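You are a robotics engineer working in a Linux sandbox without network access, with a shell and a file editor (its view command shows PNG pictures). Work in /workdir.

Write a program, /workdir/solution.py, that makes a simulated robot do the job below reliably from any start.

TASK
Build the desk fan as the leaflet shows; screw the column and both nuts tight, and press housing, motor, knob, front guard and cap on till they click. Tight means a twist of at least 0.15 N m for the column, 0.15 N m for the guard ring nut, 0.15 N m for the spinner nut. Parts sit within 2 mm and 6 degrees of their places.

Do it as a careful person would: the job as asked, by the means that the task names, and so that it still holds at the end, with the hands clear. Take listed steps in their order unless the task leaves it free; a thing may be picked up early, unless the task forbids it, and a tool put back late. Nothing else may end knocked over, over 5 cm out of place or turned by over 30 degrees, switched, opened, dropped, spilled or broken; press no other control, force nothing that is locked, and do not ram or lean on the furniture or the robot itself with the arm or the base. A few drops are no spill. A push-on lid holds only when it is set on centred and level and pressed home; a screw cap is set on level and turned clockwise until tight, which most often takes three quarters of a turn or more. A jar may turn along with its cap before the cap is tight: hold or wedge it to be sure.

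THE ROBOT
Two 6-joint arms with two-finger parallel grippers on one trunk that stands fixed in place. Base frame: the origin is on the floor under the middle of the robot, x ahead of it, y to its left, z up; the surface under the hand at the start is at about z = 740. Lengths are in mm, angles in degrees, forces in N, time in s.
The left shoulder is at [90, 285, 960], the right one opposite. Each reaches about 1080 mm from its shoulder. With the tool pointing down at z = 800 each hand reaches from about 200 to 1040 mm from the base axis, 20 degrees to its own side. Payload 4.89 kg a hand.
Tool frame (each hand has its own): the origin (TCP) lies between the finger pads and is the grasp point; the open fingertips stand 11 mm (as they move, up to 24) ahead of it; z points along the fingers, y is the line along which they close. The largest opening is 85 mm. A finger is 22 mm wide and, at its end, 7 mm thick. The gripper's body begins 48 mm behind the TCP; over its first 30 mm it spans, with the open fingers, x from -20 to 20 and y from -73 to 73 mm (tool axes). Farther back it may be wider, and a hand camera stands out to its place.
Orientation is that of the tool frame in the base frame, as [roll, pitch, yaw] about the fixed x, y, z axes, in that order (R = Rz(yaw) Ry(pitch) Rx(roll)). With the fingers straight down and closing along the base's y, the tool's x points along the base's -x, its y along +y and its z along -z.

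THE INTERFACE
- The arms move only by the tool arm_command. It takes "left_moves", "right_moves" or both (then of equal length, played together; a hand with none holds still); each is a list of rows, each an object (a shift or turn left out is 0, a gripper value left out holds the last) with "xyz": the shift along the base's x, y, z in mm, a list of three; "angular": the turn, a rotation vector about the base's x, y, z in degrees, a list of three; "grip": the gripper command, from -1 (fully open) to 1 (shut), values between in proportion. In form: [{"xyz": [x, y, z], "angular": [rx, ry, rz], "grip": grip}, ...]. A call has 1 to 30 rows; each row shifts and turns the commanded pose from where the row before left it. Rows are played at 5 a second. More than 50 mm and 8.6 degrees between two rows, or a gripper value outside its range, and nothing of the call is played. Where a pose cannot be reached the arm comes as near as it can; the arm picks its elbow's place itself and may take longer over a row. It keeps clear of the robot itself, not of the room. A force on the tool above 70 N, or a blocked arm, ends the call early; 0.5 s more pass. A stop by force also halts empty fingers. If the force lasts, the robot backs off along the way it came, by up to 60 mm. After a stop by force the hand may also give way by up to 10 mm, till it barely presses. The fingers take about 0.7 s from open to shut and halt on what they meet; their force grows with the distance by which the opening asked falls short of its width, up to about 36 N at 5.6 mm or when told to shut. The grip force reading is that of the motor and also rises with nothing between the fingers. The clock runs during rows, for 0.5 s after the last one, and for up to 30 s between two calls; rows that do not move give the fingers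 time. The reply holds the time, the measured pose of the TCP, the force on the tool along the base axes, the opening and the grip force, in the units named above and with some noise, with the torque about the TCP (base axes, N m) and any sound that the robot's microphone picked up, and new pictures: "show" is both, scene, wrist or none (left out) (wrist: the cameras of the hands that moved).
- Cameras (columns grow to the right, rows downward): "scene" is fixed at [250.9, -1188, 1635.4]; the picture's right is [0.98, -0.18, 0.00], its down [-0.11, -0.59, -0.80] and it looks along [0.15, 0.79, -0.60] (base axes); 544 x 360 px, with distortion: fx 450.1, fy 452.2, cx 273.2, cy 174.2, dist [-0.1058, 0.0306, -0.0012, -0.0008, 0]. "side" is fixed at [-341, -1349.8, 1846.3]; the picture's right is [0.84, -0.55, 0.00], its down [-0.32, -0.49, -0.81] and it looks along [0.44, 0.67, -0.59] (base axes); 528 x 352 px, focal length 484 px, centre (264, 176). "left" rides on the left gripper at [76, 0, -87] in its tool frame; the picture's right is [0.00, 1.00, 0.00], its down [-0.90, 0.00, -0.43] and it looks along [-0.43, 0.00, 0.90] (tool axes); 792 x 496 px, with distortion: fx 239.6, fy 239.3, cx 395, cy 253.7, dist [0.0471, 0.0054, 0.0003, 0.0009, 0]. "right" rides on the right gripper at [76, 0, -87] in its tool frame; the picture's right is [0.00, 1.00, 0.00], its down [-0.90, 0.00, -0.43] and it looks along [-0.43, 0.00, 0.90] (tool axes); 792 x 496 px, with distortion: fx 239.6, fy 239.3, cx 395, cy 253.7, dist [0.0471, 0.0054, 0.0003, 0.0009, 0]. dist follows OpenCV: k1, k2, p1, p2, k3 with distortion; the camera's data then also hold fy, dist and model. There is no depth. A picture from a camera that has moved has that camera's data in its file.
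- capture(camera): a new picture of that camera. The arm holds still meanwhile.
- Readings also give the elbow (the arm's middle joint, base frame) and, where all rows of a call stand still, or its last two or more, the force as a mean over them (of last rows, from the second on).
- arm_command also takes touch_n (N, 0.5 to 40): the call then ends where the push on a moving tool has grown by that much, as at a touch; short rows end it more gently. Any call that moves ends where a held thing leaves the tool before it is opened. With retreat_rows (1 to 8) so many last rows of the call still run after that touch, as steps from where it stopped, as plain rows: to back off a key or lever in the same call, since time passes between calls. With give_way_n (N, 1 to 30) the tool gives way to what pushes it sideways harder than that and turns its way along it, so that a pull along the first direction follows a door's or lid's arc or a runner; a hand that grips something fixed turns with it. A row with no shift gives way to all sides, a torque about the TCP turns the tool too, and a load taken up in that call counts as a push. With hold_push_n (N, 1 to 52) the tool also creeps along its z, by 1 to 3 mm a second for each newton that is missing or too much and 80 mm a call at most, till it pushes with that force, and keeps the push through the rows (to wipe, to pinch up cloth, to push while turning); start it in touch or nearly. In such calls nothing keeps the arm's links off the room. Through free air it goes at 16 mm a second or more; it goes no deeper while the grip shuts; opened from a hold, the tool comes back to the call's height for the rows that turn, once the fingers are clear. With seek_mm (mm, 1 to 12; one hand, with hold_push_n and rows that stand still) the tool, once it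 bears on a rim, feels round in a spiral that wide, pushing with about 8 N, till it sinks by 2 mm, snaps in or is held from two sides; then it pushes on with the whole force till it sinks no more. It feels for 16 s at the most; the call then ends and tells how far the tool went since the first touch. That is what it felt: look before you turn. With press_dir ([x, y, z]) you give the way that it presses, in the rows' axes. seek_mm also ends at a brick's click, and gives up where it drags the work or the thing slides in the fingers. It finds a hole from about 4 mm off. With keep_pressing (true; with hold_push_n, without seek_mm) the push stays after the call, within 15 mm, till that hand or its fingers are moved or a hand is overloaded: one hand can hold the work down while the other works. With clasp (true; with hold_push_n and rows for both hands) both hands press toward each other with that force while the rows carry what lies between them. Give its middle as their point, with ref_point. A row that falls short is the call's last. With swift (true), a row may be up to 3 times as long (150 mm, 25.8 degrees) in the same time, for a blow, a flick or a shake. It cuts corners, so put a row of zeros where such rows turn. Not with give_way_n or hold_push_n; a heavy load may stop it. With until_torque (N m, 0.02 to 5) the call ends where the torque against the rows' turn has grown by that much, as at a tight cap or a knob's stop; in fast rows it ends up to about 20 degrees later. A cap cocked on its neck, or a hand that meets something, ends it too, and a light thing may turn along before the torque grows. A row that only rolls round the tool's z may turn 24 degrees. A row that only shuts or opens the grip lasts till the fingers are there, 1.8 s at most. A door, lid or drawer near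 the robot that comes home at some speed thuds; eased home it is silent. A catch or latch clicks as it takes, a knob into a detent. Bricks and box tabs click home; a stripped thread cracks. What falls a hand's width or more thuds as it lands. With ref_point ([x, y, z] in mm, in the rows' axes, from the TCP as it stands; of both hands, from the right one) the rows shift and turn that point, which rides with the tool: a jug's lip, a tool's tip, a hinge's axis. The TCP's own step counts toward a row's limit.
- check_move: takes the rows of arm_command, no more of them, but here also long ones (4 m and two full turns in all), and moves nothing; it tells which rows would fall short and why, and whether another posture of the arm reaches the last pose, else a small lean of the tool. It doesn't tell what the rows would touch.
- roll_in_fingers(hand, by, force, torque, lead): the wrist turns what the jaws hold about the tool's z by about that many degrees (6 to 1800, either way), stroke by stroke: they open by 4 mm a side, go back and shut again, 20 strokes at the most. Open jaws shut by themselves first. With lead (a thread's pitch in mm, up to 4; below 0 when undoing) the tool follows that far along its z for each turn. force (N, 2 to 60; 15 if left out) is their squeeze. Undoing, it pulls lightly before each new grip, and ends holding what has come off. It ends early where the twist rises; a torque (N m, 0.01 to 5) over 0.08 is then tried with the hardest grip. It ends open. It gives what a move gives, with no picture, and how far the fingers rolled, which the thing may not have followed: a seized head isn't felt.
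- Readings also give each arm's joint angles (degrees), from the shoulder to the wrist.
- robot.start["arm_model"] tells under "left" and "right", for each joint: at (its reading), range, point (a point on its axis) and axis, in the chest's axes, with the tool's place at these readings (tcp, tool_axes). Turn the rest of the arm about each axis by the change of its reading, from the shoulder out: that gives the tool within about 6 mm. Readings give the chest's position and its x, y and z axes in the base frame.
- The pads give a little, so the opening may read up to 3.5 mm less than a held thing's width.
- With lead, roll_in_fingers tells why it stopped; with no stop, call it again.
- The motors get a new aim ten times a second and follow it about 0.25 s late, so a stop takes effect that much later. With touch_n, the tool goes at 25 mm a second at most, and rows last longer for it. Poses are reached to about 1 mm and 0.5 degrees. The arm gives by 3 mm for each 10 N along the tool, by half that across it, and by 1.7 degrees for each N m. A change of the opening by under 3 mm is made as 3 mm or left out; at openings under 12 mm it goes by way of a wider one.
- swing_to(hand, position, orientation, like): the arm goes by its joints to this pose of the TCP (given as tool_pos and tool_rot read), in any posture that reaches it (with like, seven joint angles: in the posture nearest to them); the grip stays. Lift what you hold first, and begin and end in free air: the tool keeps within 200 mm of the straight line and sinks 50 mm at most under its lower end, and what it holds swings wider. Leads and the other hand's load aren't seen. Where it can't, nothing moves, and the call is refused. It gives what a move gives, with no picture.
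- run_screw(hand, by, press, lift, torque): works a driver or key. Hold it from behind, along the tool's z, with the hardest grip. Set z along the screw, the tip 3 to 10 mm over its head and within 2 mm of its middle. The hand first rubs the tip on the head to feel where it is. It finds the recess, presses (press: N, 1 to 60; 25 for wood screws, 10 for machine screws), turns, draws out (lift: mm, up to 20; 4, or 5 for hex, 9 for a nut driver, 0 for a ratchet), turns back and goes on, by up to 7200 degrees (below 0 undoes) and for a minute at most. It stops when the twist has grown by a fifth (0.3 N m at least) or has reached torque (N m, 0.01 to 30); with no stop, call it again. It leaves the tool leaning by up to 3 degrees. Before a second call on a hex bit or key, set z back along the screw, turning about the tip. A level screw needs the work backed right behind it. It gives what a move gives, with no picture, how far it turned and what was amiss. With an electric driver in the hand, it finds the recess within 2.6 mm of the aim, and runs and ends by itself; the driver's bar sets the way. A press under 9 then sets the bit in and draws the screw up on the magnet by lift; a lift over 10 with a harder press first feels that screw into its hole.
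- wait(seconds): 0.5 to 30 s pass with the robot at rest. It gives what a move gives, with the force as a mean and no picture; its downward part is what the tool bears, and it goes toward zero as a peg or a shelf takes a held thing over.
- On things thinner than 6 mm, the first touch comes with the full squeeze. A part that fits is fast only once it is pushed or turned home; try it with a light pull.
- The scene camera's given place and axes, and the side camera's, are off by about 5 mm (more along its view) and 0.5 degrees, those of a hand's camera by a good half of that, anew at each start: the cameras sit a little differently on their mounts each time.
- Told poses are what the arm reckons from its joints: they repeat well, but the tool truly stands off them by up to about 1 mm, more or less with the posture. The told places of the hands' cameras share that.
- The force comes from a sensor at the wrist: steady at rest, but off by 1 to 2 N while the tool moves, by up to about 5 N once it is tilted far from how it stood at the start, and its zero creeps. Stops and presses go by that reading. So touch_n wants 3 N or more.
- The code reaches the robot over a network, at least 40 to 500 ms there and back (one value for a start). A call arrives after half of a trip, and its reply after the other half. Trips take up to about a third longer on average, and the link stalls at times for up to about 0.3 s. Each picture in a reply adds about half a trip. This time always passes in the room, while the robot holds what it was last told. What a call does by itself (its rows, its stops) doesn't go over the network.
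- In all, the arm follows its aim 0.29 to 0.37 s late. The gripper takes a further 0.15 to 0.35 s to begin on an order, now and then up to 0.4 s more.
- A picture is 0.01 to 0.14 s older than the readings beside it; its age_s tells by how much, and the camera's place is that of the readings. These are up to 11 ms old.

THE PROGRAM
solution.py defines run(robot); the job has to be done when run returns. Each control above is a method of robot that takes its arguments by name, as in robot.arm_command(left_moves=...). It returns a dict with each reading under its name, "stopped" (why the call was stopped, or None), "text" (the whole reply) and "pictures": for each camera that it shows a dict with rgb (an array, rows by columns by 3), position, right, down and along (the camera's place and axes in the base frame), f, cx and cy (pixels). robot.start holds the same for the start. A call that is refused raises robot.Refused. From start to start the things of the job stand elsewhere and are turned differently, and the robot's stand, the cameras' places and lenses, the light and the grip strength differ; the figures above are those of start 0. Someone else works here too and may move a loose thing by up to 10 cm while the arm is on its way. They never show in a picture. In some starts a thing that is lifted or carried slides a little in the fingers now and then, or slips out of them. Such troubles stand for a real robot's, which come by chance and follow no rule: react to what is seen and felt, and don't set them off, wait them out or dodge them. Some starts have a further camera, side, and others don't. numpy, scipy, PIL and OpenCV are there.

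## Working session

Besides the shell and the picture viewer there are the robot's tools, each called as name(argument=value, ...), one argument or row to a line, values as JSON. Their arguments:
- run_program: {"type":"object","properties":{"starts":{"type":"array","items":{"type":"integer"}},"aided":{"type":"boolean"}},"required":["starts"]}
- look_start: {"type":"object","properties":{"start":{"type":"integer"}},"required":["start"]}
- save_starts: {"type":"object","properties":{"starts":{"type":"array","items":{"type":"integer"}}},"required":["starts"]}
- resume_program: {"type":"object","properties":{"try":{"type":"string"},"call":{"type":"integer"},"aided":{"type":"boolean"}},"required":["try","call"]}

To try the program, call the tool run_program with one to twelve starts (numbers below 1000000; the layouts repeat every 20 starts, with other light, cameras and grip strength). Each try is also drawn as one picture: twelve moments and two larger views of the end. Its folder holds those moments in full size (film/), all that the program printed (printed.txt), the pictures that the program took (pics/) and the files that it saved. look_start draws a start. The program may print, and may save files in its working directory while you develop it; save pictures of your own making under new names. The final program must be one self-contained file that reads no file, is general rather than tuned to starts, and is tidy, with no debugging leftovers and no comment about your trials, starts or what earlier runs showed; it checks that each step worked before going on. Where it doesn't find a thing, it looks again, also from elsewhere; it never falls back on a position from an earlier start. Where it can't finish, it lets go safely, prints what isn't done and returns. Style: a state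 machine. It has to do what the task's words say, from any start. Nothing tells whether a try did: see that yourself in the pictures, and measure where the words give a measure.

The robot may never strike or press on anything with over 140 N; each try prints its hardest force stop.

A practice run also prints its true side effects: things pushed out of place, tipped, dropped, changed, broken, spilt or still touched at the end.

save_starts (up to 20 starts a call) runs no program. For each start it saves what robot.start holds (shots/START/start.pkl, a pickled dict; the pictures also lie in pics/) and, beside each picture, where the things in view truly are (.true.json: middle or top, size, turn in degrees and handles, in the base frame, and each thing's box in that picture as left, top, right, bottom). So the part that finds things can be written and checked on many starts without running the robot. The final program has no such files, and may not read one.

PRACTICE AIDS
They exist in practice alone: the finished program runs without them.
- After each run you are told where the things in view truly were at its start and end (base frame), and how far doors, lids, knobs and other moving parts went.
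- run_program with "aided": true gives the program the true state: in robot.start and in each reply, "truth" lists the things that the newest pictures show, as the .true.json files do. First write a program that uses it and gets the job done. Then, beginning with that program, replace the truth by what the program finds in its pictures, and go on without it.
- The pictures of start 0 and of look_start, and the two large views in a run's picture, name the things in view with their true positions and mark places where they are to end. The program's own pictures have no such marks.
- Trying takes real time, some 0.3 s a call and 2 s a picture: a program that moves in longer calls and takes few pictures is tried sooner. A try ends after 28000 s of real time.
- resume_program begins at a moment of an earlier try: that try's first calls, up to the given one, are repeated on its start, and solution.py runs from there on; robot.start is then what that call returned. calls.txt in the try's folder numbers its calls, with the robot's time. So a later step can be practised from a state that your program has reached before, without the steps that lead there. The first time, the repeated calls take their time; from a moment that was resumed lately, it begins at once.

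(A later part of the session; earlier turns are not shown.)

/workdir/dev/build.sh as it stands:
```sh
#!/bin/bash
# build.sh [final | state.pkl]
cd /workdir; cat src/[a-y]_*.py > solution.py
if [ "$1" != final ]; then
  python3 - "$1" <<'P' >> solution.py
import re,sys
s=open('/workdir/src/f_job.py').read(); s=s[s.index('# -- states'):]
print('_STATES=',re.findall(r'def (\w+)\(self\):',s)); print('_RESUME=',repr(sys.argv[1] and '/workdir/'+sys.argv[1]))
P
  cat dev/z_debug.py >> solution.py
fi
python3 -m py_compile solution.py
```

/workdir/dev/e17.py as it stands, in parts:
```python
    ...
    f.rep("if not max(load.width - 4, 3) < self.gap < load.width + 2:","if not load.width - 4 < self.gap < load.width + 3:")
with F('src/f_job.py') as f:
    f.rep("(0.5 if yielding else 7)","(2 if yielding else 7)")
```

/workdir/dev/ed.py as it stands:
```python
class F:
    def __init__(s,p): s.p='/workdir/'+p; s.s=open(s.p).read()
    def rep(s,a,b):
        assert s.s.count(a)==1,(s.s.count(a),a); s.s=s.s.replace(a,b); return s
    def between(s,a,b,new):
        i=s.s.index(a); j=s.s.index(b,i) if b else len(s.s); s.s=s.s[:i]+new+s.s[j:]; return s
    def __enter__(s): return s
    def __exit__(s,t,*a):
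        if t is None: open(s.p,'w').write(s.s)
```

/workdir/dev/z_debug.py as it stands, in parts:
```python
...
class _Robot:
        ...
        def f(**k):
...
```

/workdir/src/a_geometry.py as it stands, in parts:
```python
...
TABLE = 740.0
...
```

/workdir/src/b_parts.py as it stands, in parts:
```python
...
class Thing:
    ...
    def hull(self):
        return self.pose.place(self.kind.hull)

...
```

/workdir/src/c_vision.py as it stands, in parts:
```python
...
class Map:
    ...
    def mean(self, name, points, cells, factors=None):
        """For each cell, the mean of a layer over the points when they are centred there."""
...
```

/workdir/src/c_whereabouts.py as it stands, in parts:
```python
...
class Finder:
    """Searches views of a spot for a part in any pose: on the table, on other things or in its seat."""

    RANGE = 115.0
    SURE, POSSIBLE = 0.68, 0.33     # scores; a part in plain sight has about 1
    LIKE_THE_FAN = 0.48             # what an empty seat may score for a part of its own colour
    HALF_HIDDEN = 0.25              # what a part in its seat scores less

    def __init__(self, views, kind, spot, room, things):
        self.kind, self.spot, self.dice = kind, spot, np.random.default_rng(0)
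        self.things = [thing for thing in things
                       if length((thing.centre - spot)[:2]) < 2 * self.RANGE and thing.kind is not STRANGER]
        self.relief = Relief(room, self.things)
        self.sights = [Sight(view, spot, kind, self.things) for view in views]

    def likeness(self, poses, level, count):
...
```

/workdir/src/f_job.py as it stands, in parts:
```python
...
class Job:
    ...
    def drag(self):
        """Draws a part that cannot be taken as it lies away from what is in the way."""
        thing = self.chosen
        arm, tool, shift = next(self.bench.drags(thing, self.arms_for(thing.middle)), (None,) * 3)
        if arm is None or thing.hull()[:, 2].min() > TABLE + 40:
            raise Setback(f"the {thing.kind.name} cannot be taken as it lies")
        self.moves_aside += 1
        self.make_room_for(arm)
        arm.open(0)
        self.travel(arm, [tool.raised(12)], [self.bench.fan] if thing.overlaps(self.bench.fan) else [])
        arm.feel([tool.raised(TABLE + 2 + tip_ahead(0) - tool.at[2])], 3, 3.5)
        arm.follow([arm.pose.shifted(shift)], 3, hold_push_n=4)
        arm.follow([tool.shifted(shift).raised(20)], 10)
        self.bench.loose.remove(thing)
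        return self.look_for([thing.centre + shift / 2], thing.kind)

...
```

```bash
cd /workdir && cat src/e_plan.py
```

```text
# ---------------------------------------------------------------- planning

def fitting_grips(kind):
    """The tool's poses on a part, in the part's frame, by which it can be fitted."""
    grip = kind.grip
    centred = not any(grip.tips[:2])
    spins = range(0, 360, 15 if centred or not kind.period else int(kind.period))
    if kind is COVER:
        spins = (*range(15, 166, 15), 255, 270, 285)    # the camera sees its hole
    return row_of([upright(0, 0, 0, spin) @ fingers_down(grip.tips, 0) @ upright(0, 0, -tip_ahead(grip.width), flip)
                   for spin in spins for flip in ((0,) if centred else (0, 180))])


def pinches(kind, up):
    """The part's width, the way of closing and the points between the pads, for each way to pinch it."""
    level = unit(np.cross(UP, up + (1e-6, 0, 0)) * 1e6)
    for block in kind.blocks:
        half = np.array([block.a, block.b, (block.high - block.low) / 2])
        core = np.linspace(block.low, block.high, 9)[:, None] * UP
        if block.a:
            for way in np.eye(3):
                face = np.array(list(product((-1, -0.5, 0, 0.5, 1), repeat=3))) * half * (1 - way)
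                yield 2 * half @ way, way, np.unique(face, axis=0) + core[4]
        elif block.solid and half[2] > 4 and 9 < block.radius < 30:
            for angle in range(0, 180, 15):
                yield 2 * block.radius, turn_z(angle) @ level, core
        elif kind is REAR_GUARD and block.solid and half[2] > 4:
            for angle in range(0, 360, 15):
                way = turn_z(angle) @ level
                yield kind.grip.width, way, core + way * kind.grip.tips[1] - UP


def pinching(width, way, contact, approach):
    """Poses of the tool for a pinch from one side, and how deep the part then sits in the pads."""
    axes = np.c_[np.cross(way, approach), way, approach]
    offsets = np.array(list(product((0, -4, 4, -8, 8, -14, 14), (0,), (12, 8, 5, 2, -1, -4))), float)
    tips = contact.mean(0) + offsets @ axes.T
    x, _, z = np.moveaxis((contact - tips[:, None]) @ axes, -1, 0)
    bite = np.minimum(np.minimum(11 - np.abs(x), -z), 32 + z).max(1)
    return Pose(tips - tip_ahead(width) * approach, np.broadcast_to(axes, (len(tips), 3, 3))), bite


@dataclass
class Grasp:
    cost: float
    load: Load
    gap: float              # the opening on the way to the part
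    pick: Pose              # of the tool
    up: np.ndarray = None   # the part's own way that is to point up when it is set aside


@dataclass
class Plan:
    """How an arm takes a part, and how it puts it into the fan or onto another place of the table."""
    arm: Arm
    thing: Thing
    load: Load
    gap: float
    pick: Pose
    put: Pose               # of the tool
    aside: Thing = None     # the part at that other place
    in_seat: bool = False   # whether it has only to go on from where it is


class Bench:
    """What is known to be where, and the ways of the arms between it all."""

    def __init__(self, arms):
        self.arms, self.room, self.fan, self.loose = arms, None, None, []
        self.suspects = []      # a lost part wherever it may be on the fan
        self.shunned = []       # poses of the tool at which a grasp has failed

    def things(self, without=()):
        known = [self.fan, *self.loose, *self.suspects, *(self.room.strangers if self.room else [])]
        return [thing for thing in known if thing is not None and thing not in without]

    # -- clearance

    def clearance(self, balls, without=(), table=True):
        """For each set of balls its least distance from the table, the room and the things."""
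        points, radii = balls[..., :3], balls[..., 3]
        least = points[..., 2] - TABLE if table else np.full(radii.shape, 100.0)
        if self.room:
            least = np.minimum(least, self.room.distance(points) - 8)
        for thing in self.things(without):
            near = np.linalg.norm(points - thing.centre, axis=-1) < radii + thing.kind.girth + 30
            if near.any():
                least[near] = np.minimum(least[near], thing.distance(points[near]))
        return (least - radii).min(-1)

    def hand_clearance(self, tools, gap, load=None, without=()):
        return self.clearance(hand_at(row_of(tools), gap, load), without).min()

    def links_are_clear(self, arm, postures, margin):
        return self.clearance(np.vstack([arm.link_balls(joints)[0] for joints in postures])) > margin

    def arms_are_apart(self, arm, postures, parked=False):
        """Whether the arm keeps clear of the other one where that is now, or else where it parks."""
        other = next(other for other in self.arms if other is not arm)
        theirs = other.all_balls(other.parked if parked else other.joints)
        mine = np.vstack([arm.all_balls(joints) for joints in postures])
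        gaps = np.linalg.norm(mine[:, None, :3] - theirs[:, :3], axis=-1) - mine[:, 3:] - theirs[:, 3]
        return gaps.min() > (25 if parked else 10)

    def can_reach(self, arm, tools):
        postures = arm.postures(tools)
        return bool(postures) and self.links_are_clear(arm, postures, 6) and self.arms_are_apart(arm, postures, True)

    # -- ways

    def way_out(self, tool, gap, load=None, without=()):
        """The tool's pose, or one straight back from it or from the fan, above which all is free; or None."""
        if self.fan is None:
            return tool
        least = min(self.hand_clearance([tool], gap, load, without) - 1, 2)
        away = unit((tool.at - self.fan.middle) * (1, 1, 0)) + 0.15 * UP
        for distance, way in product((0, 30, 60, 100, 150), (-tool.axes[:, 2], away)):
            out = tool.shifted(distance * way)
            tools = [tool.shifted(part * way) for part in range(0, distance, 10)]
            tools += [out.raised(rise) for rise in range(0, 260, 12)]
            if self.hand_clearance(tools, gap, load, without) > least:
                return out
        return None

    def crossings(self, arm, start, end):
        """Ways from above one pose to above another, the best first.

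        A load goes as low as is free and, where it can, between the things; an empty hand goes over them all.
        """
        first, last = (arm.solve(pose, spare=-1) for pose in (start, end))
        if first is None or last is None:
            return
        shares = np.linspace(0, 1, 61)
        axes = np.array([arm.chain(first + share * (last - first))[2].axes for share in shares])
        axes[[0, -1]] = start.axes, end.axes
        balls = hand_at(Pose(np.zeros((len(shares), 3)), axes), arm.gap, arm.load)
        under = -(balls[..., 2] - balls[..., 3]).min(-1)
        span = (end.at - start.at) * (1, 1, 0)
        side = np.cross(UP, unit(span + (1e-3, 0, 0)))
        bends = [(0.5, 0), *product((0.1, 0.3, 0.5, 0.7, 0.9), (-200, -150, -110, -70, -35, 35, 70, 110, 150, 200))]
        paths, spans = [], []
        for along, aside in bends:
            corners = np.array([start.at, start.at + along * (end.at - start.at) + aside * side, end.at])
            stations = np.r_[0, np.cumsum(np.linalg.norm(np.diff(corners[:, :2], axis=0), axis=1) + 1e-3)]
            paths.append(np.transpose([np.interp(shares * stations[-1], stations, values) for values in corners.T]))
            spans.append(stations[-1])
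        paths, spans = np.array(paths), np.array(spans)
        heights = np.maximum(TABLE + under + (12 if arm.load else 85),
                             Relief(self.room, self.things()).headroom(paths[..., :2], balls, 12))
        heights[:, [0, -1]] = np.maximum(heights[:, [0, -1]], (start.at[2], end.at[2]) if arm.load else 0)
        heights = np.minimum(np.maximum.accumulate(heights, 1), np.maximum.accumulate(heights[:, ::-1], 1)[:, ::-1])
        costs = spans + heights.max(1)
        if arm.load:
            fall = np.minimum(heights - under - TABLE, 90) + 200 * ~self.room.holds(paths, 25)
            costs += spans * fall.mean(1) / 15
        order, pace = np.argsort(costs), 30 if arm.load else 42
        swing = max(np.abs(last - first)[5], length(rotation_vector(end.axes @ start.axes.T)))
        for rise, step, k in [*product((0, 50, 110, 180), (pace, 12), order[:3]),
                              *product((0, 110, 220), (12,), order[3::2])]:
            stops = np.linspace(0, len(shares) - 1, int(max(spans[k] / step, swing / 8)) + 2)
            stops = np.unique(stops.round().astype(int))
            level = np.maximum(heights[k], min(heights[k, 0], heights[k, -1]) + rise)
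            level = maximum_filter1d(level, 2 * np.diff(stops).max() + 1)
            if not arm.load and step == pace:
                level = np.maximum(level, paths[k, :, 2])
            yield [Pose(np.r_[paths[k, stop, :2], level[stop]], axes[stop]) for stop in stops]

    def route(self, arm, goal, into=()):
        """Poses that lead to the goal, or None; the last two come down on it, and may lead in between things."""
        start = self.way_out(arm.pose, arm.gap, arm.load) or arm.pose
        end = self.way_out(goal, arm.gap, arm.load, into) or goal

        def is_free(poses):
            postures = arm.postures(poses[1:], arm.joints, 0.2)
            return (postures and abs(postures[0][5] - arm.joints[5]) < 180 and self.links_are_clear(arm, postures, -4)
                    and self.hand_clearance(poses[1:-2], arm.gap, arm.load) > -4 and self.arms_are_apart(arm, postures))

        routes = filter(is_free, ([start, *crossing, end, goal] for crossing in self.crossings(arm, start, end)))
        return next(filter(arm.can_follow, chain(islice(routes, 3), islice(routes, 0, None, 5))), None)

    def free_turn(self, arm, way):
        """How far the wrist can turn about the upright tool: anticlockwise for way 1, else clockwise."""
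        step = 10 * way * np.sign(arm.chain(arm.joints)[1][5] @ UP)
        for count in range(1, 36):
            if (abs(arm.joints[5] + count * step) > arm.range[5, 1] - 8
                    or self.hand_clearance([arm.pose.spun(10 * way * count)], arm.gap + 10, None, [self.fan]) < 5):
                break
        return 10 * (count - 1)

    def outlooks(self, arm, spot, yaw, distance, slant=0.0, spread=180):
        """Poses from which the arm's camera sees the spot.

        At best the tool points down at this yaw, and the camera looks so far aslant toward the fingers.
        """
        sight = turn([0, -slant, 0]) @ UP
        yaws = yaw + np.array(sorted(range(-spread, spread + 1, 20), key=abs))
        for tilt, more in ((0, 0), (0, 35), (0, 80), (20, 20), (40, 30), (0, 150), (40, 110)):
            for angle, sign in product(yaws, (1, -1) if tilt else (1,)):
                axes = fingers_down(spot, angle, sign * tilt).axes
                pose = Pose(spot - axes @ (CAMERA_IN_TOOL + (distance + more) * sight), axes)
                if (axes[2] @ sight < -0.6 and self.hand_clearance([pose], arm.gap, arm.load) > 14
                        and self.can_reach(arm, [pose, pose.raised(20)]) and self.way_out(pose, arm.gap, arm.load)):
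                    yield pose

    # -- grasps

    def openings(self, thing, on_part, width):
        """For poses of the tool on a thing: the opening to go there with, and a cost (endless where none is free)."""
        picks = thing.pose @ on_part
        gaps, costs = np.zeros(len(picks.at)), np.full(len(picks.at), np.inf)
        shut = hand_at(picks, width)
        open_yet = (self.clearance(shut, [thing], False) > 1) & ((shut[..., 2] - shut[..., 3]).min(-1) > TABLE + 1.4)
        for extra in (16, 9):
            gap, chosen = min(width + extra, FULL_GAP), np.flatnonzero(open_yet)
            balls = np.concatenate([hand_at(backed_off(picks[chosen], back), gap) for back in (0, 12, 25, 45)], 1)
            free = self.clearance(balls, [thing], False)
            good = (free > 2) & ((thing.distance(balls[..., :3]) - balls[..., 3]).min(-1) > 1)
            gaps[chosen[good]], open_yet[chosen[good]] = gap, False
            costs[chosen[good]] = 2 * (16 - extra) + 3 * np.maximum(10 - free[good], 0)
        return gaps, costs

    def fitting_grasps(self, thing):
        on_part, width = fitting_grips(thing.kind), thing.kind.grip.width
        gaps, costs = self.openings(thing, on_part, width)
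        return [Grasp(costs[k], Load(thing.kind, on_part[k].inverse(), width), gaps[k], thing.pose @ on_part[k])
                for k in np.flatnonzero(gaps)]

    def tidying_grasps(self, thing):
        """Grasps on a thing that lies anyhow, by which it can be set down as nearly upright as may be."""
        kind, up, found = thing.kind, thing.pose.axes[2], []
        for width, way, contact in pinches(kind, up):
            if abs(way @ up) > 0.5:
                continue
            across = np.cross(way, UP) if abs(way[2]) < 0.5 else np.array([1.0, 0, 0])
            stances = [np.cross(across, way), across, -across, np.cross(way, across)] if kind.tumbles else [UP]
            for lean, facing in product((0, -14, 14, -27, 27, -38, 38, -45, 45, -52, 52), (1, -1)):
                approach = turn(lean * way) @ unit(way * (way @ up) - up)
                on_part, bite = pinching(width, facing * way, contact, approach)
                shut = hand_at(on_part, width)
                bite[(kind.distance(shut[..., :3]) - shut[..., 3]).min(-1) < -1.2] = 0
                ends = {}
                for number, then_up in enumerate(stances):
                    height = (shut[..., :3] @ then_up - shut[..., 3]).min(-1) - (kind.hull @ then_up).min()
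                    tilt = angle_between(-approach, then_up)
                    if tilt < 56 and (then_up[2] > -0.5 or kind is not MOTOR):
                        cost = 200 * (1 - then_up[2]) + tilt ** 2 / 100
                        ends[number] = np.where((height > 1.4) & (bite > 3), cost, np.inf)
                if not ends:
                    continue
                gaps, costs = self.openings(thing, on_part, width)
                pads = on_part.at + (tip_ahead(width) - 7) * approach
                costs += (angle_between(-approach, up) ** 2 / 100 + 60 * abs(way @ up) + 6 * np.maximum(8 - bite, 0)
                          + 0.5 * np.linalg.norm(pads - contact.mean(0), axis=1))
                for number, then in ends.items():
                    k = np.argmin(costs + then)
                    if np.isfinite(costs[k] + then[k]):
                        found.append(Grasp(costs[k] + then[k], Load(kind, on_part[k].inverse(), width), gaps[k],
                                           thing.pose @ on_part[k], stances[number]))
        return found

    def reachable(self, grasps, thing, arms):
        """The grasps that one of the arms can make, each with its arm, the best first."""
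        def cost(option):
            arm, grasp = option
            swing, *likeness = (length(rotation_vector(grasp.pick.axes @ pose.axes.T))
                                for pose in [arm.pose, *self.shunned])
            return grasp.cost + swing / 30 + 40 * arms.index(arm) + sum(3 * max(40 - angle, 0) for angle in likeness)

        arms = [arm for arm in arms if length((thing.middle - arm.points[0])[:2]) < 1150]
        for arm, grasp in sorted(product(arms, grasps), key=cost):
            out = self.way_out(grasp.pick, grasp.load.width, grasp.load, [thing])
            if out and self.can_reach(arm, [backed_off(grasp.pick, 45), grasp.pick, out.raised(60)]):
                yield arm, grasp

    def seat_for(self, arm, load, step, near):
        """The tool's pose that puts the load into its seat, turned as little as need be from near."""
        seat = self.fan.pose @ step.seat(step.home)
        puts = [seat.spun(spin) @ load.held.inverse() for spin in range(0, 360, 360 if step.kind.period else 15)]
        wrist = arm.solve(near)

        def cost(put):
            cramped = max(3 - self.hand_clearance([put], load.width + 6), 0)
            joints = arm.solve(put)
            return np.inf if joints is None else 400 * round(cramped) + (0 if wrist is None else abs(joints - wrist)[5])

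        for put in sorted(puts, key=cost):
            tools = [put.raised(8), put.raised(step.entry - step.home + 30)]
            if self.hand_clearance(tools, load.width + 10, None, [self.fan]) > 4 and self.can_reach(arm, tools):
                return put
        return None

    def spot_for(self, arm, load, up, near, without=()):
        """The load, this way up, on a free and handy place of the table near a pose of the tool; or None."""
        rest, fan = load.kind.resting(up), self.fan
        spots = np.array(list(product(np.arange(40, 460, 20) + self.room.front, range(-480, 481, 20), [TABLE + 10])))
        free = np.min([self.room.distance(spots) - 50, spots[:, 0] - self.room.front - 10,
                       np.linalg.norm((spots - fan.middle)[:, :2], axis=1) - fan.kind.reach - 0.3 * fan.kind.height]
                      + [np.linalg.norm(spots[:, None, :2] - thing.hull()[:, :2], axis=-1).min(1)
                         for thing in self.things(without)], axis=0)
        free -= np.linalg.norm(rest.place(load.kind.hull)[:, :2], axis=1).max()
        reach = np.linalg.norm((spots - arm.points[0])[:, :2], axis=1)
        cost = np.linalg.norm(spots - near.at, axis=1) - 8 * np.minimum(free, 45)
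        usable = np.flatnonzero((free > 14) & (reach > 380) & (reach < 760))
        handy = (k for k in usable[np.argsort(cost[usable])]
                 if self.can_reach(arm, [fingers_down(spots[k] + (0, y, 20), 0) for y in (-30, 30)]))
        wrist = arm.solve(near, spare=-1)
        for k in islice(handy, 0, 45, 3):
            options = []
            for yaw in range(0, 360, 20):
                pose = upright(*spots[k, :2], TABLE, yaw) @ rest
                put = pose @ load.held.inverse()
                tools = [put.raised(8), backed_off(put, 50), put.raised(50)]
                top = np.degrees(np.arctan2(*pose.axes[1::-1, 2]))
                righting = (fingers_down(put.at, top + flip, tilt) for flip, tilt in ((0, 45), (180, -45)))
                can_right = (self.can_reach(arm, [tool, backed_off(tool, 50)]) for tool in righting)
                if (self.hand_clearance(tools, load.width + 14, None, without) > 6 and self.can_reach(arm, tools)
                        and (abs(up[2]) > 0.5 or any(can_right))):
                    options.append((0 if wrist is None else np.abs(arm.solve(tools[0]) - wrist).max(), yaw, pose))
            if options:
                return Thing(load.kind, min(options)[2])
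        return None

    def fitting_plans(self, thing, step, arms):
        """Ways to get the standing part into the fan."""
        for arm, grasp in self.reachable(self.fitting_grasps(thing), thing, arms):
            put = self.seat_for(arm, grasp.load, step, grasp.pick)
            if put:
                yield Plan(arm, thing, grasp.load, grasp.gap, grasp.pick, put)

    def in_the_way(self, thing, step):
        """A loose part beside the fan but for which the standing part could be fitted, or None."""
        seat, trial = self.fan.pose.place(step.seat(step.home).at), copy(self)
        near = [other for other in self.loose if other is not thing and other.distance(seat) < 90]
        for other in near and [None, *sorted(near, key=lambda other: other.distance(seat))]:
            trial.loose = [kept for kept in trial.loose if kept is not other]
            if any(trial.fitting_plans(thing, step, self.arms)):
                return other
        return None

    def plans(self, thing, step, arms):
        """Ways to get the part into the fan, or else to a better place or stance."""
        if thing.stands and thing.kind is step.kind:
            yield from self.fitting_plans(thing, step, arms)
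        for arm, grasp in islice(self.reachable(self.tidying_grasps(thing), thing, arms), 8):
            aside = self.spot_for(arm, grasp.load, grasp.up, grasp.pick, [thing])
            if aside:
                yield Plan(arm, thing, grasp.load, grasp.gap, grasp.pick, aside.pose @ grasp.load.held.inverse(), aside)

    def drags(self, thing, arms):
        """Ways to draw a part toward free table with shut fingertips on its top: the arm, its pose, its shift."""
        hull = np.c_[thing.hull(), np.zeros(len(thing.kind.hull))]
        shifts = [shift for shift in (40 * turn_z(angle)[0] for angle in range(0, 360, 20))
                  if self.room.holds(thing.middle + shift, 20)]
        shifts.sort(key=lambda shift: -sum(min(self.clearance(hull + (*share * shift, 0), [thing], False), 25)
                                           for share in (0.3, 0.6, 1)))
        for shift, arm, yaw in product(shifts[:4], arms, range(0, 360, 30)):
            tool = fingers_down((*thing.middle[:2], hull[:, 2].max() + tip_ahead(0)), yaw)
            tools = [tool.raised(40), tool, tool.shifted(shift)]
            if (self.hand_clearance(tools, 0, None, [thing]) > 2 and self.can_reach(arm, tools)
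                    and self.way_out(tools[0], 0)):
                yield arm, tool, shift

    def plans_in_seat(self, thing, seat, arms):
        """Ways to take hold of a part that sits in its seat but is not home."""
        for arm, grasp in self.reachable(self.fitting_grasps(thing), thing, arms):
            put = seat @ grasp.load.held.inverse()
            yield Plan(arm, thing, grasp.load, grasp.gap, grasp.pick, put, in_seat=True)
```

```bash
cd /workdir && for f in runs/0*/log.txt; do if grep -q '\] drag ' $f; then echo "== $f"; grep -E '\] drag |FOUND' $f | grep -B1 '\] drag ' | grep -v '^--' | cut -c1-190 | head -12; fi; done | head -90
```

```text
== runs/035_start7/log.txt
    case_005 battery pack 5 views spot [677.0, 64.0, 754.0] FOUND [676.0, 64.0, 754.0] t40 score 1.09 err [0.4, 0.7, -1.1] tyaw -163.0 tilt 43 foot 740.0
[3] drag c11 t384 real 15 
== runs/043_start47/log.txt
    case_130 motor 5 views spot [943.0, 55.0, 753.0] FOUND [951.0, 55.0, 762.0] t81 score 0.37 err [894.6, 561.5, 747.5] tyaw 134.0 tilt 90 foot -2.0
[8] drag c441 t910 real 731 
    case_187 motor 5 views spot [609.0, 20.0, 887.0] FOUND [596.0, 16.0, 924.0] t31 score 0.37 err [539.7, 522.7, 909.6] tyaw 134.0 tilt 90 foot -2.0
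[8] drag c576 t1217 real 929 
    case_229 motor 5 views spot [609.0, 20.0, 887.0] FOUND [591.0, 25.0, 926.0] t30 score 0.36 err [534.7, 532.4, 911.5] tyaw 134.0 tilt 90 foot -2.0
[8] drag c676 t1451 real 1099 
    case_291 motor 5 views spot [609.0, 20.0, 887.0] FOUND [612.0, 8.0, 909.0] t61 score 0.41 err [556.0, 514.8, 895.2] tyaw 134.0 tilt 90 foot -2.0
[8] drag c821 t1777 real 1318 
    case_370 motor 5 views spot [978.0, -31.0, 845.0] FOUND [941.0, 11.0, 752.0] t102 score 0.40 err [884.9, 517.9, 738.2] tyaw 134.0 tilt 90 foot -2.0
[8] drag c1019 t2227 real 1612 
    case_407 motor 5 views spot [904.0, -353.0, 799.0] FOUND [926.0, -322.0, 762.0] t124 score 0.45 err [870.1, 185.4, 748.3] tyaw 134.0 tilt 90 foot -2.0
[8] drag c1103 t2416 real 1743 
```

```bash
cd /workdir/dev && cat > e1.py <<'E'
from ed import F
with F('src/c_whereabouts.py') as f:
    f.rep("    SURE, POSSIBLE = 0.68, 0.33     # scores; a part in plain sight has about 1\n    LIKE_THE_FAN = 0.48             # what an empty seat may score for a part of its own colour\n    HALF_HIDDEN = 0.25              # what a part in its seat scores less\n",
          "    SURE, LIKELY, POSSIBLE = 0.68, 0.5, 0.33    # scores; a part in plain sight has about 1\n    LIKE_THE_FAN = 0.48                         # what an empty seat may score for a part of its own colour\n    HALF_HIDDEN = 0.25                          # what a part in its seat scores less\n")
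with F('src/f_job.py') as f:
    f.rep("        if arm is None or thing.hull()[:, 2].min() > TABLE + 40:\n",
          "        if arm is None or thing.hull()[:, 2].min() > TABLE + 40 or (thing.studied and thing.score < Finder.LIKELY):\n")
E
python3 e1.py; cd ..; awk 'length>120' src/*.py; cat dev/h_stuck.py | head -20; cat dev/inj.sh; cat dev/st.py
```

```text
_trav=Job.travel
def travel(self,arm,goals,into=()):
    rng=_D.setdefault('rng',np.random.default_rng(int(abs(self.robot.start['left_tool_pos'][1])*10)))
    if self.calibrated and self.setbacks<2 and self.done<15 and rng.random()<0.09:
        p=arm.pose.at; n=len(arm.trail); self.back_out(arm)
        _log(f'  STUCK {arm.side} load {arm.load and arm.load.kind.name} from {_r(p,0)} to {_r(arm.pose.at,0)} trail {n}->{len(arm.trail)}')
        raise Setback('forced')
    return _trav(self,arm,goals,into)
Job.travel=travel
#!/bin/bash
# inj.sh rate seed [state]
cd /workdir/dev; ./build.sh $3; echo "_RATE=$1; _SEED=$2" >> ../solution.py; cat h_inj.py >> ../solution.py
# st.py prefix : compact story of each run
import sys,re,glob
for d in sorted(glob.glob(f'/workdir/runs/{sys.argv[1]}*')):
    out=[]; step=None; L=open(d+'/log.txt').read().split('\n')
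    for l in L:
        m=re.match(r'\[(\d+)\] (\w+) c(\d+)',l); s=None
        if m: cur=m
        if m and m[2]=='search': s='SEARCH'
        elif m and m[2]=='pick' and 'aside (' in l and bad: s='aside'+re.search(r'(\d+)\)$',l)[1]
        elif 'INJ' in l: s='D'+re.search(r'from (-?\d+)',l)[1]
        elif 'SETBACK' in l and 'was dropped' not in l: s=f'!{cur[2]}:'+re.sub(r'^the |(ballast|speed|base|motor|guard|hub) (?=weight|switch|knob|cover|housing|ring|cap)','',l.split('SETBACK ')[1])[-26:]
        elif 'case_' in l:
            f=re.search(r'FOUND.* t(\d+) score ([\d.]+)(?: err \[(.*?)\].*tilt (\d+) foot ([\d.]+))?',l)
            if not f: s='none'
            elif not f[3]: s=f't{f[1]}s{f[2][1:]}'
            else:
                e=sum(float(x)**2 for x in f[3].split(','))**.5; s=f't{f[1]}'+(f'z{float(f[5])-740:.0f}' if float(f[5])>742 else '')+(f's{f[2][1:]}' if float(f[2])<.68 else '')+(f'E{e:.0f}/t{f[4]}' if e>4 else '')
            if not bad: s=None
        if m and int(m[1])!=step: step=int(m[1]); bad=False; first=True
        if s:
            if first: out.append(f'\n  [{step}]'); first=False
            bad=True; out.append(s)
    txt=' '.join(out).split('\n'); 
    if len(sys.argv)>2: txt=[t for t in txt if re.search(sys.argv[2],t)]
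    print(d.split('/')[-1],[l for l in L if l.startswith('[')][-1][:28],'|',''.join(t[:330] for t in txt).replace('  ',' '))
```

save_starts(
  starts=[100,101,102,103,104,105,106,107,108,109,110,111,112,113,114,115,116,117,118,119],
)

```text
shots/100: start.pkl, pics/000_scene.true.json, pics/000_right.true.json, pics/000_left.true.json, pics/000_side.true.json
shots/101: start.pkl, pics/000_scene.true.json, pics/000_right.true.json, pics/000_left.true.json, pics/000_side.true.json
shots/102: start.pkl, pics/000_scene.true.json, pics/000_right.true.json, pics/000_left.true.json, pics/000_side.true.json
shots/103: start.pkl, pics/000_scene.true.json, pics/000_right.true.json, pics/000_left.true.json, pics/000_side.true.json
shots/104: start.pkl, pics/000_scene.true.json, pics/000_right.true.json, pics/000_left.true.json, pics/000_side.true.json
shots/105: start.pkl, pics/000_scene.true.json, pics/000_right.true.json, pics/000_left.true.json, pics/000_side.true.json
shots/106: start.pkl, pics/000_scene.true.json, pics/000_right.true.json, pics/000_left.true.json, pics/000_side.true.json
shots/107: start.pkl, pics/000_scene.true.json, pics/000_right.true.json, pics/000_left.true.json, pics/000_side.true.json
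shots/108: start.pkl, pics/000_scene.true.json, pics/000_right.true.json, pics/000_left.true.json, pics/000_side.true.json
shots/109: start.pkl, pics/000_scene.true.json, pics/000_right.true.json, pics/000_left.true.json, pics/000_side.true.json
shots/110: start.pkl, pics/000_scene.true.json, pics/000_right.true.json, pics/000_left.true.json, pics/000_side.true.json
shots/111: start.pkl, pics/000_scene.true.json, pics/000_right.true.json, pics/000_left.true.json, pics/000_side.true.json
shots/112: start.pkl, pics/000_scene.true.json, pics/000_right.true.json, pics/000_left.true.json, pics/000_side.true.json
shots/113: start.pkl, pics/000_scene.true.json, pics/000_right.true.json, pics/000_left.true.json, pics/000_side.true.json
shots/114: start.pkl, pics/000_scene.true.json, pics/000_right.true.json, pics/000_left.true.json, pics/000_side.true.json
shots/115: start.pkl, pics/000_scene.true.json, pics/000_right.true.json, pics/000_left.true.json, pics/000_side.true.json
shots/116: start.pkl, pics/000_scene.true.json, pics/000_right.true.json, pics/000_left.true.json, pics/000_side.true.json
shots/117: start.pkl, pics/000_scene.true.json, pics/000_right.true.json, pics/000_left.true.json, pics/000_side.true.json
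shots/118: start.pkl, pics/000_scene.true.json, pics/000_right.true.json, pics/000_left.true.json, pics/000_side.true.json
shots/119: start.pkl, pics/000_scene.true.json, pics/000_right.true.json, pics/000_left.true.json, pics/000_side.true.json
```

save_starts(
  starts=[120,121,122,123,124,125,126,127,128,129,130,131,132,133,134,135,136,137,138,139],
)

```text
shots/120: start.pkl, pics/000_scene.true.json, pics/000_right.true.json, pics/000_left.true.json, pics/000_side.true.json
shots/121: start.pkl, pics/000_scene.true.json, pics/000_right.true.json, pics/000_left.true.json, pics/000_side.true.json
shots/122: start.pkl, pics/000_scene.true.json, pics/000_right.true.json, pics/000_left.true.json, pics/000_side.true.json
shots/123: start.pkl, pics/000_scene.true.json, pics/000_right.true.json, pics/000_left.true.json, pics/000_side.true.json
shots/124: start.pkl, pics/000_scene.true.json, pics/000_right.true.json, pics/000_left.true.json, pics/000_side.true.json
shots/125: start.pkl, pics/000_scene.true.json, pics/000_right.true.json, pics/000_left.true.json, pics/000_side.true.json
shots/126: start.pkl, pics/000_scene.true.json, pics/000_right.true.json, pics/000_left.true.json, pics/000_side.true.json
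shots/127: start.pkl, pics/000_scene.true.json, pics/000_right.true.json, pics/000_left.true.json, pics/000_side.true.json
shots/128: start.pkl, pics/000_scene.true.json, pics/000_right.true.json, pics/000_left.true.json, pics/000_side.true.json
shots/129: start.pkl, pics/000_scene.true.json, pics/000_right.true.json, pics/000_left.true.json, pics/000_side.true.json
shots/130: start.pkl, pics/000_scene.true.json, pics/000_right.true.json, pics/000_left.true.json, pics/000_side.true.json
shots/131: start.pkl, pics/000_scene.true.json, pics/000_right.true.json, pics/000_left.true.json, pics/000_side.true.json
shots/132: start.pkl, pics/000_scene.true.json, pics/000_right.true.json, pics/000_left.true.json, pics/000_side.true.json
shots/133: start.pkl, pics/000_scene.true.json, pics/000_right.true.json, pics/000_left.true.json, pics/000_side.true.json
shots/134: start.pkl, pics/000_scene.true.json, pics/000_right.true.json, pics/000_left.true.json, pics/000_side.true.json
shots/135: start.pkl, pics/000_scene.true.json, pics/000_right.true.json, pics/000_left.true.json, pics/000_side.true.json
shots/136: start.pkl, pics/000_scene.true.json, pics/000_right.true.json, pics/000_left.true.json, pics/000_side.true.json
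shots/137: start.pkl, pics/000_scene.true.json, pics/000_right.true.json, pics/000_left.true.json, pics/000_side.true.json
shots/138: start.pkl, pics/000_scene.true.json, pics/000_right.true.json, pics/000_left.true.json, pics/000_side.true.json
shots/139: start.pkl, pics/000_scene.true.json, pics/000_right.true.json, pics/000_left.true.json, pics/000_side.true.json
```

save_starts(
  starts=[140,141,142,143,144,145,146,147,148,149,150,151,152,153,154,155,156,157,158,159],
)

```text
shots/140: start.pkl, pics/000_scene.true.json, pics/000_right.true.json, pics/000_left.true.json, pics/000_side.true.json
shots/141: start.pkl, pics/000_scene.true.json, pics/000_right.true.json, pics/000_left.true.json, pics/000_side.true.json
shots/142: start.pkl, pics/000_scene.true.json, pics/000_right.true.json, pics/000_left.true.json, pics/000_side.true.json
shots/143: start.pkl, pics/000_scene.true.json, pics/000_right.true.json, pics/000_left.true.json, pics/000_side.true.json
shots/144: start.pkl, pics/000_scene.true.json, pics/000_right.true.json, pics/000_left.true.json, pics/000_side.true.json
shots/145: start.pkl, pics/000_scene.true.json, pics/000_right.true.json, pics/000_left.true.json, pics/000_side.true.json
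shots/146: start.pkl, pics/000_scene.true.json, pics/000_right.true.json, pics/000_left.true.json, pics/000_side.true.json
shots/147: start.pkl, pics/000_scene.true.json, pics/000_right.true.json, pics/000_left.true.json, pics/000_side.true.json
shots/148: start.pkl, pics/000_scene.true.json, pics/000_right.true.json, pics/000_left.true.json, pics/000_side.true.json
shots/149: start.pkl, pics/000_scene.true.json, pics/000_right.true.json, pics/000_left.true.json, pics/000_side.true.json
shots/150: start.pkl, pics/000_scene.true.json, pics/000_right.true.json, pics/000_left.true.json, pics/000_side.true.json
shots/151: start.pkl, pics/000_scene.true.json, pics/000_right.true.json, pics/000_left.true.json, pics/000_side.true.json
shots/152: start.pkl, pics/000_scene.true.json, pics/000_right.true.json, pics/000_left.true.json, pics/000_side.true.json
shots/153: start.pkl, pics/000_scene.true.json, pics/000_right.true.json, pics/000_left.true.json, pics/000_side.true.json
shots/154: start.pkl, pics/000_scene.true.json, pics/000_right.true.json, pics/000_left.true.json, pics/000_side.true.json
shots/155: start.pkl, pics/000_scene.true.json, pics/000_right.true.json, pics/000_left.true.json, pics/000_side.true.json
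shots/156: start.pkl, pics/000_scene.true.json, pics/000_right.true.json, pics/000_left.true.json, pics/000_side.true.json
shots/157: start.pkl, pics/000_scene.true.json, pics/000_right.true.json, pics/000_left.true.json, pics/000_side.true.json
shots/158: start.pkl, pics/000_scene.true.json, pics/000_right.true.json, pics/000_left.true.json, pics/000_side.true.json
shots/159: start.pkl, pics/000_scene.true.json, pics/000_right.true.json, pics/000_left.true.json, pics/000_side.true.json
```

```bash
cd /workdir && cat > dev/cams.py <<'E'
import glob,cv2,numpy as np,sys
rows=[]
for d in sorted(glob.glob('/workdir/shots/*')):
    n=int(d.split('/')[-1])
    for s in ('left','right'):
        try: im=cv2.imread(f'{d}/pics/000_{s}.png')[...,::-1].astype(np.float32)
        except Exception: continue
        roi=im[170:380,200:600]
        g=np.median(roi.reshape(-1,3),0)
        gr=roi.mean(-1); hp=gr-cv2.GaussianBlur(gr,(0,0),2)
        noise=1.48*np.median(np.abs(hp))/g.mean()*100
        G=im.mean(-1)[40:380]; a=np.percentile(np.abs(cv2.Sobel(cv2.GaussianBlur(G,(0,0),.5),-1,1,0)),99.7); b=np.percentile(np.abs(cv2.Sobel(cv2.GaussianBlur(G,(0,0),2.5),-1,1,0)),99.7)
        rows.append((n,s[0],g.mean(),np.log(g[0]/g[2]),np.log(g[1]**2/g[0]/g[2]),noise,a/b))
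print(len(rows))
for k,name in ((2,'grey'),(3,'r/b'),(4,'green'),(5,'noise%'),(6,'sharp')):
    r=sorted(rows,key=lambda r:r[k]); f=lambda r:f'{r[0]}{r[1]}:{r[k]:.2f}'
    print(name,'median',round(r[len(r)//2][k],2),'| low',*map(f,r[:6]),'| high',*map(f,r[-8:]))
E
python3 dev/cams.py
```

```text
160
grey median 103.67 | low 119r:62.33 135l:67.67 115r:70.33 130l:72.33 108l:74.33 13r:74.67 | high 128r:131.00 109l:136.33 125r:137.33 113r:138.00 113l:140.67 125l:143.00 157r:146.33 10r:160.00
r/b median -0.02 | low 149r:-0.20 19l:-0.15 139r:-0.15 18r:-0.13 127l:-0.13 149l:-0.12 | high 111r:0.10 105r:0.10 1r:0.11 157r:0.12 151r:0.13 151l:0.17 1l:0.19 152r:0.20
green median 0.1 | low 148r:0.01 131r:0.02 125l:0.02 8r:0.03 1l:0.03 145r:0.03 | high 156l:0.14 6l:0.14 18l:0.14 126l:0.14 153r:0.15 113r:0.15 10l:0.16 6r:0.17
noise% median 2.2 | low 159l:1.26 117l:1.30 157l:1.39 128l:1.39 12l:1.40 109r:1.44 | high 153r:3.58 103r:3.61 133l:3.62 12r:3.85 154r:3.86 143r:3.91 150r:3.92 130l:4.75
sharp median 2.61 | low 10l:1.90 12l:1.96 158l:1.98 14l:2.04 4l:2.07 109r:2.10 | high 139l:3.11 102r:3.11 144r:3.12 103r:3.14 146r:3.17 13r:3.18 13l:3.27 5l:3.28
```

```bash
cd /workdir && dev/build.sh
```

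```text
(no output)
```

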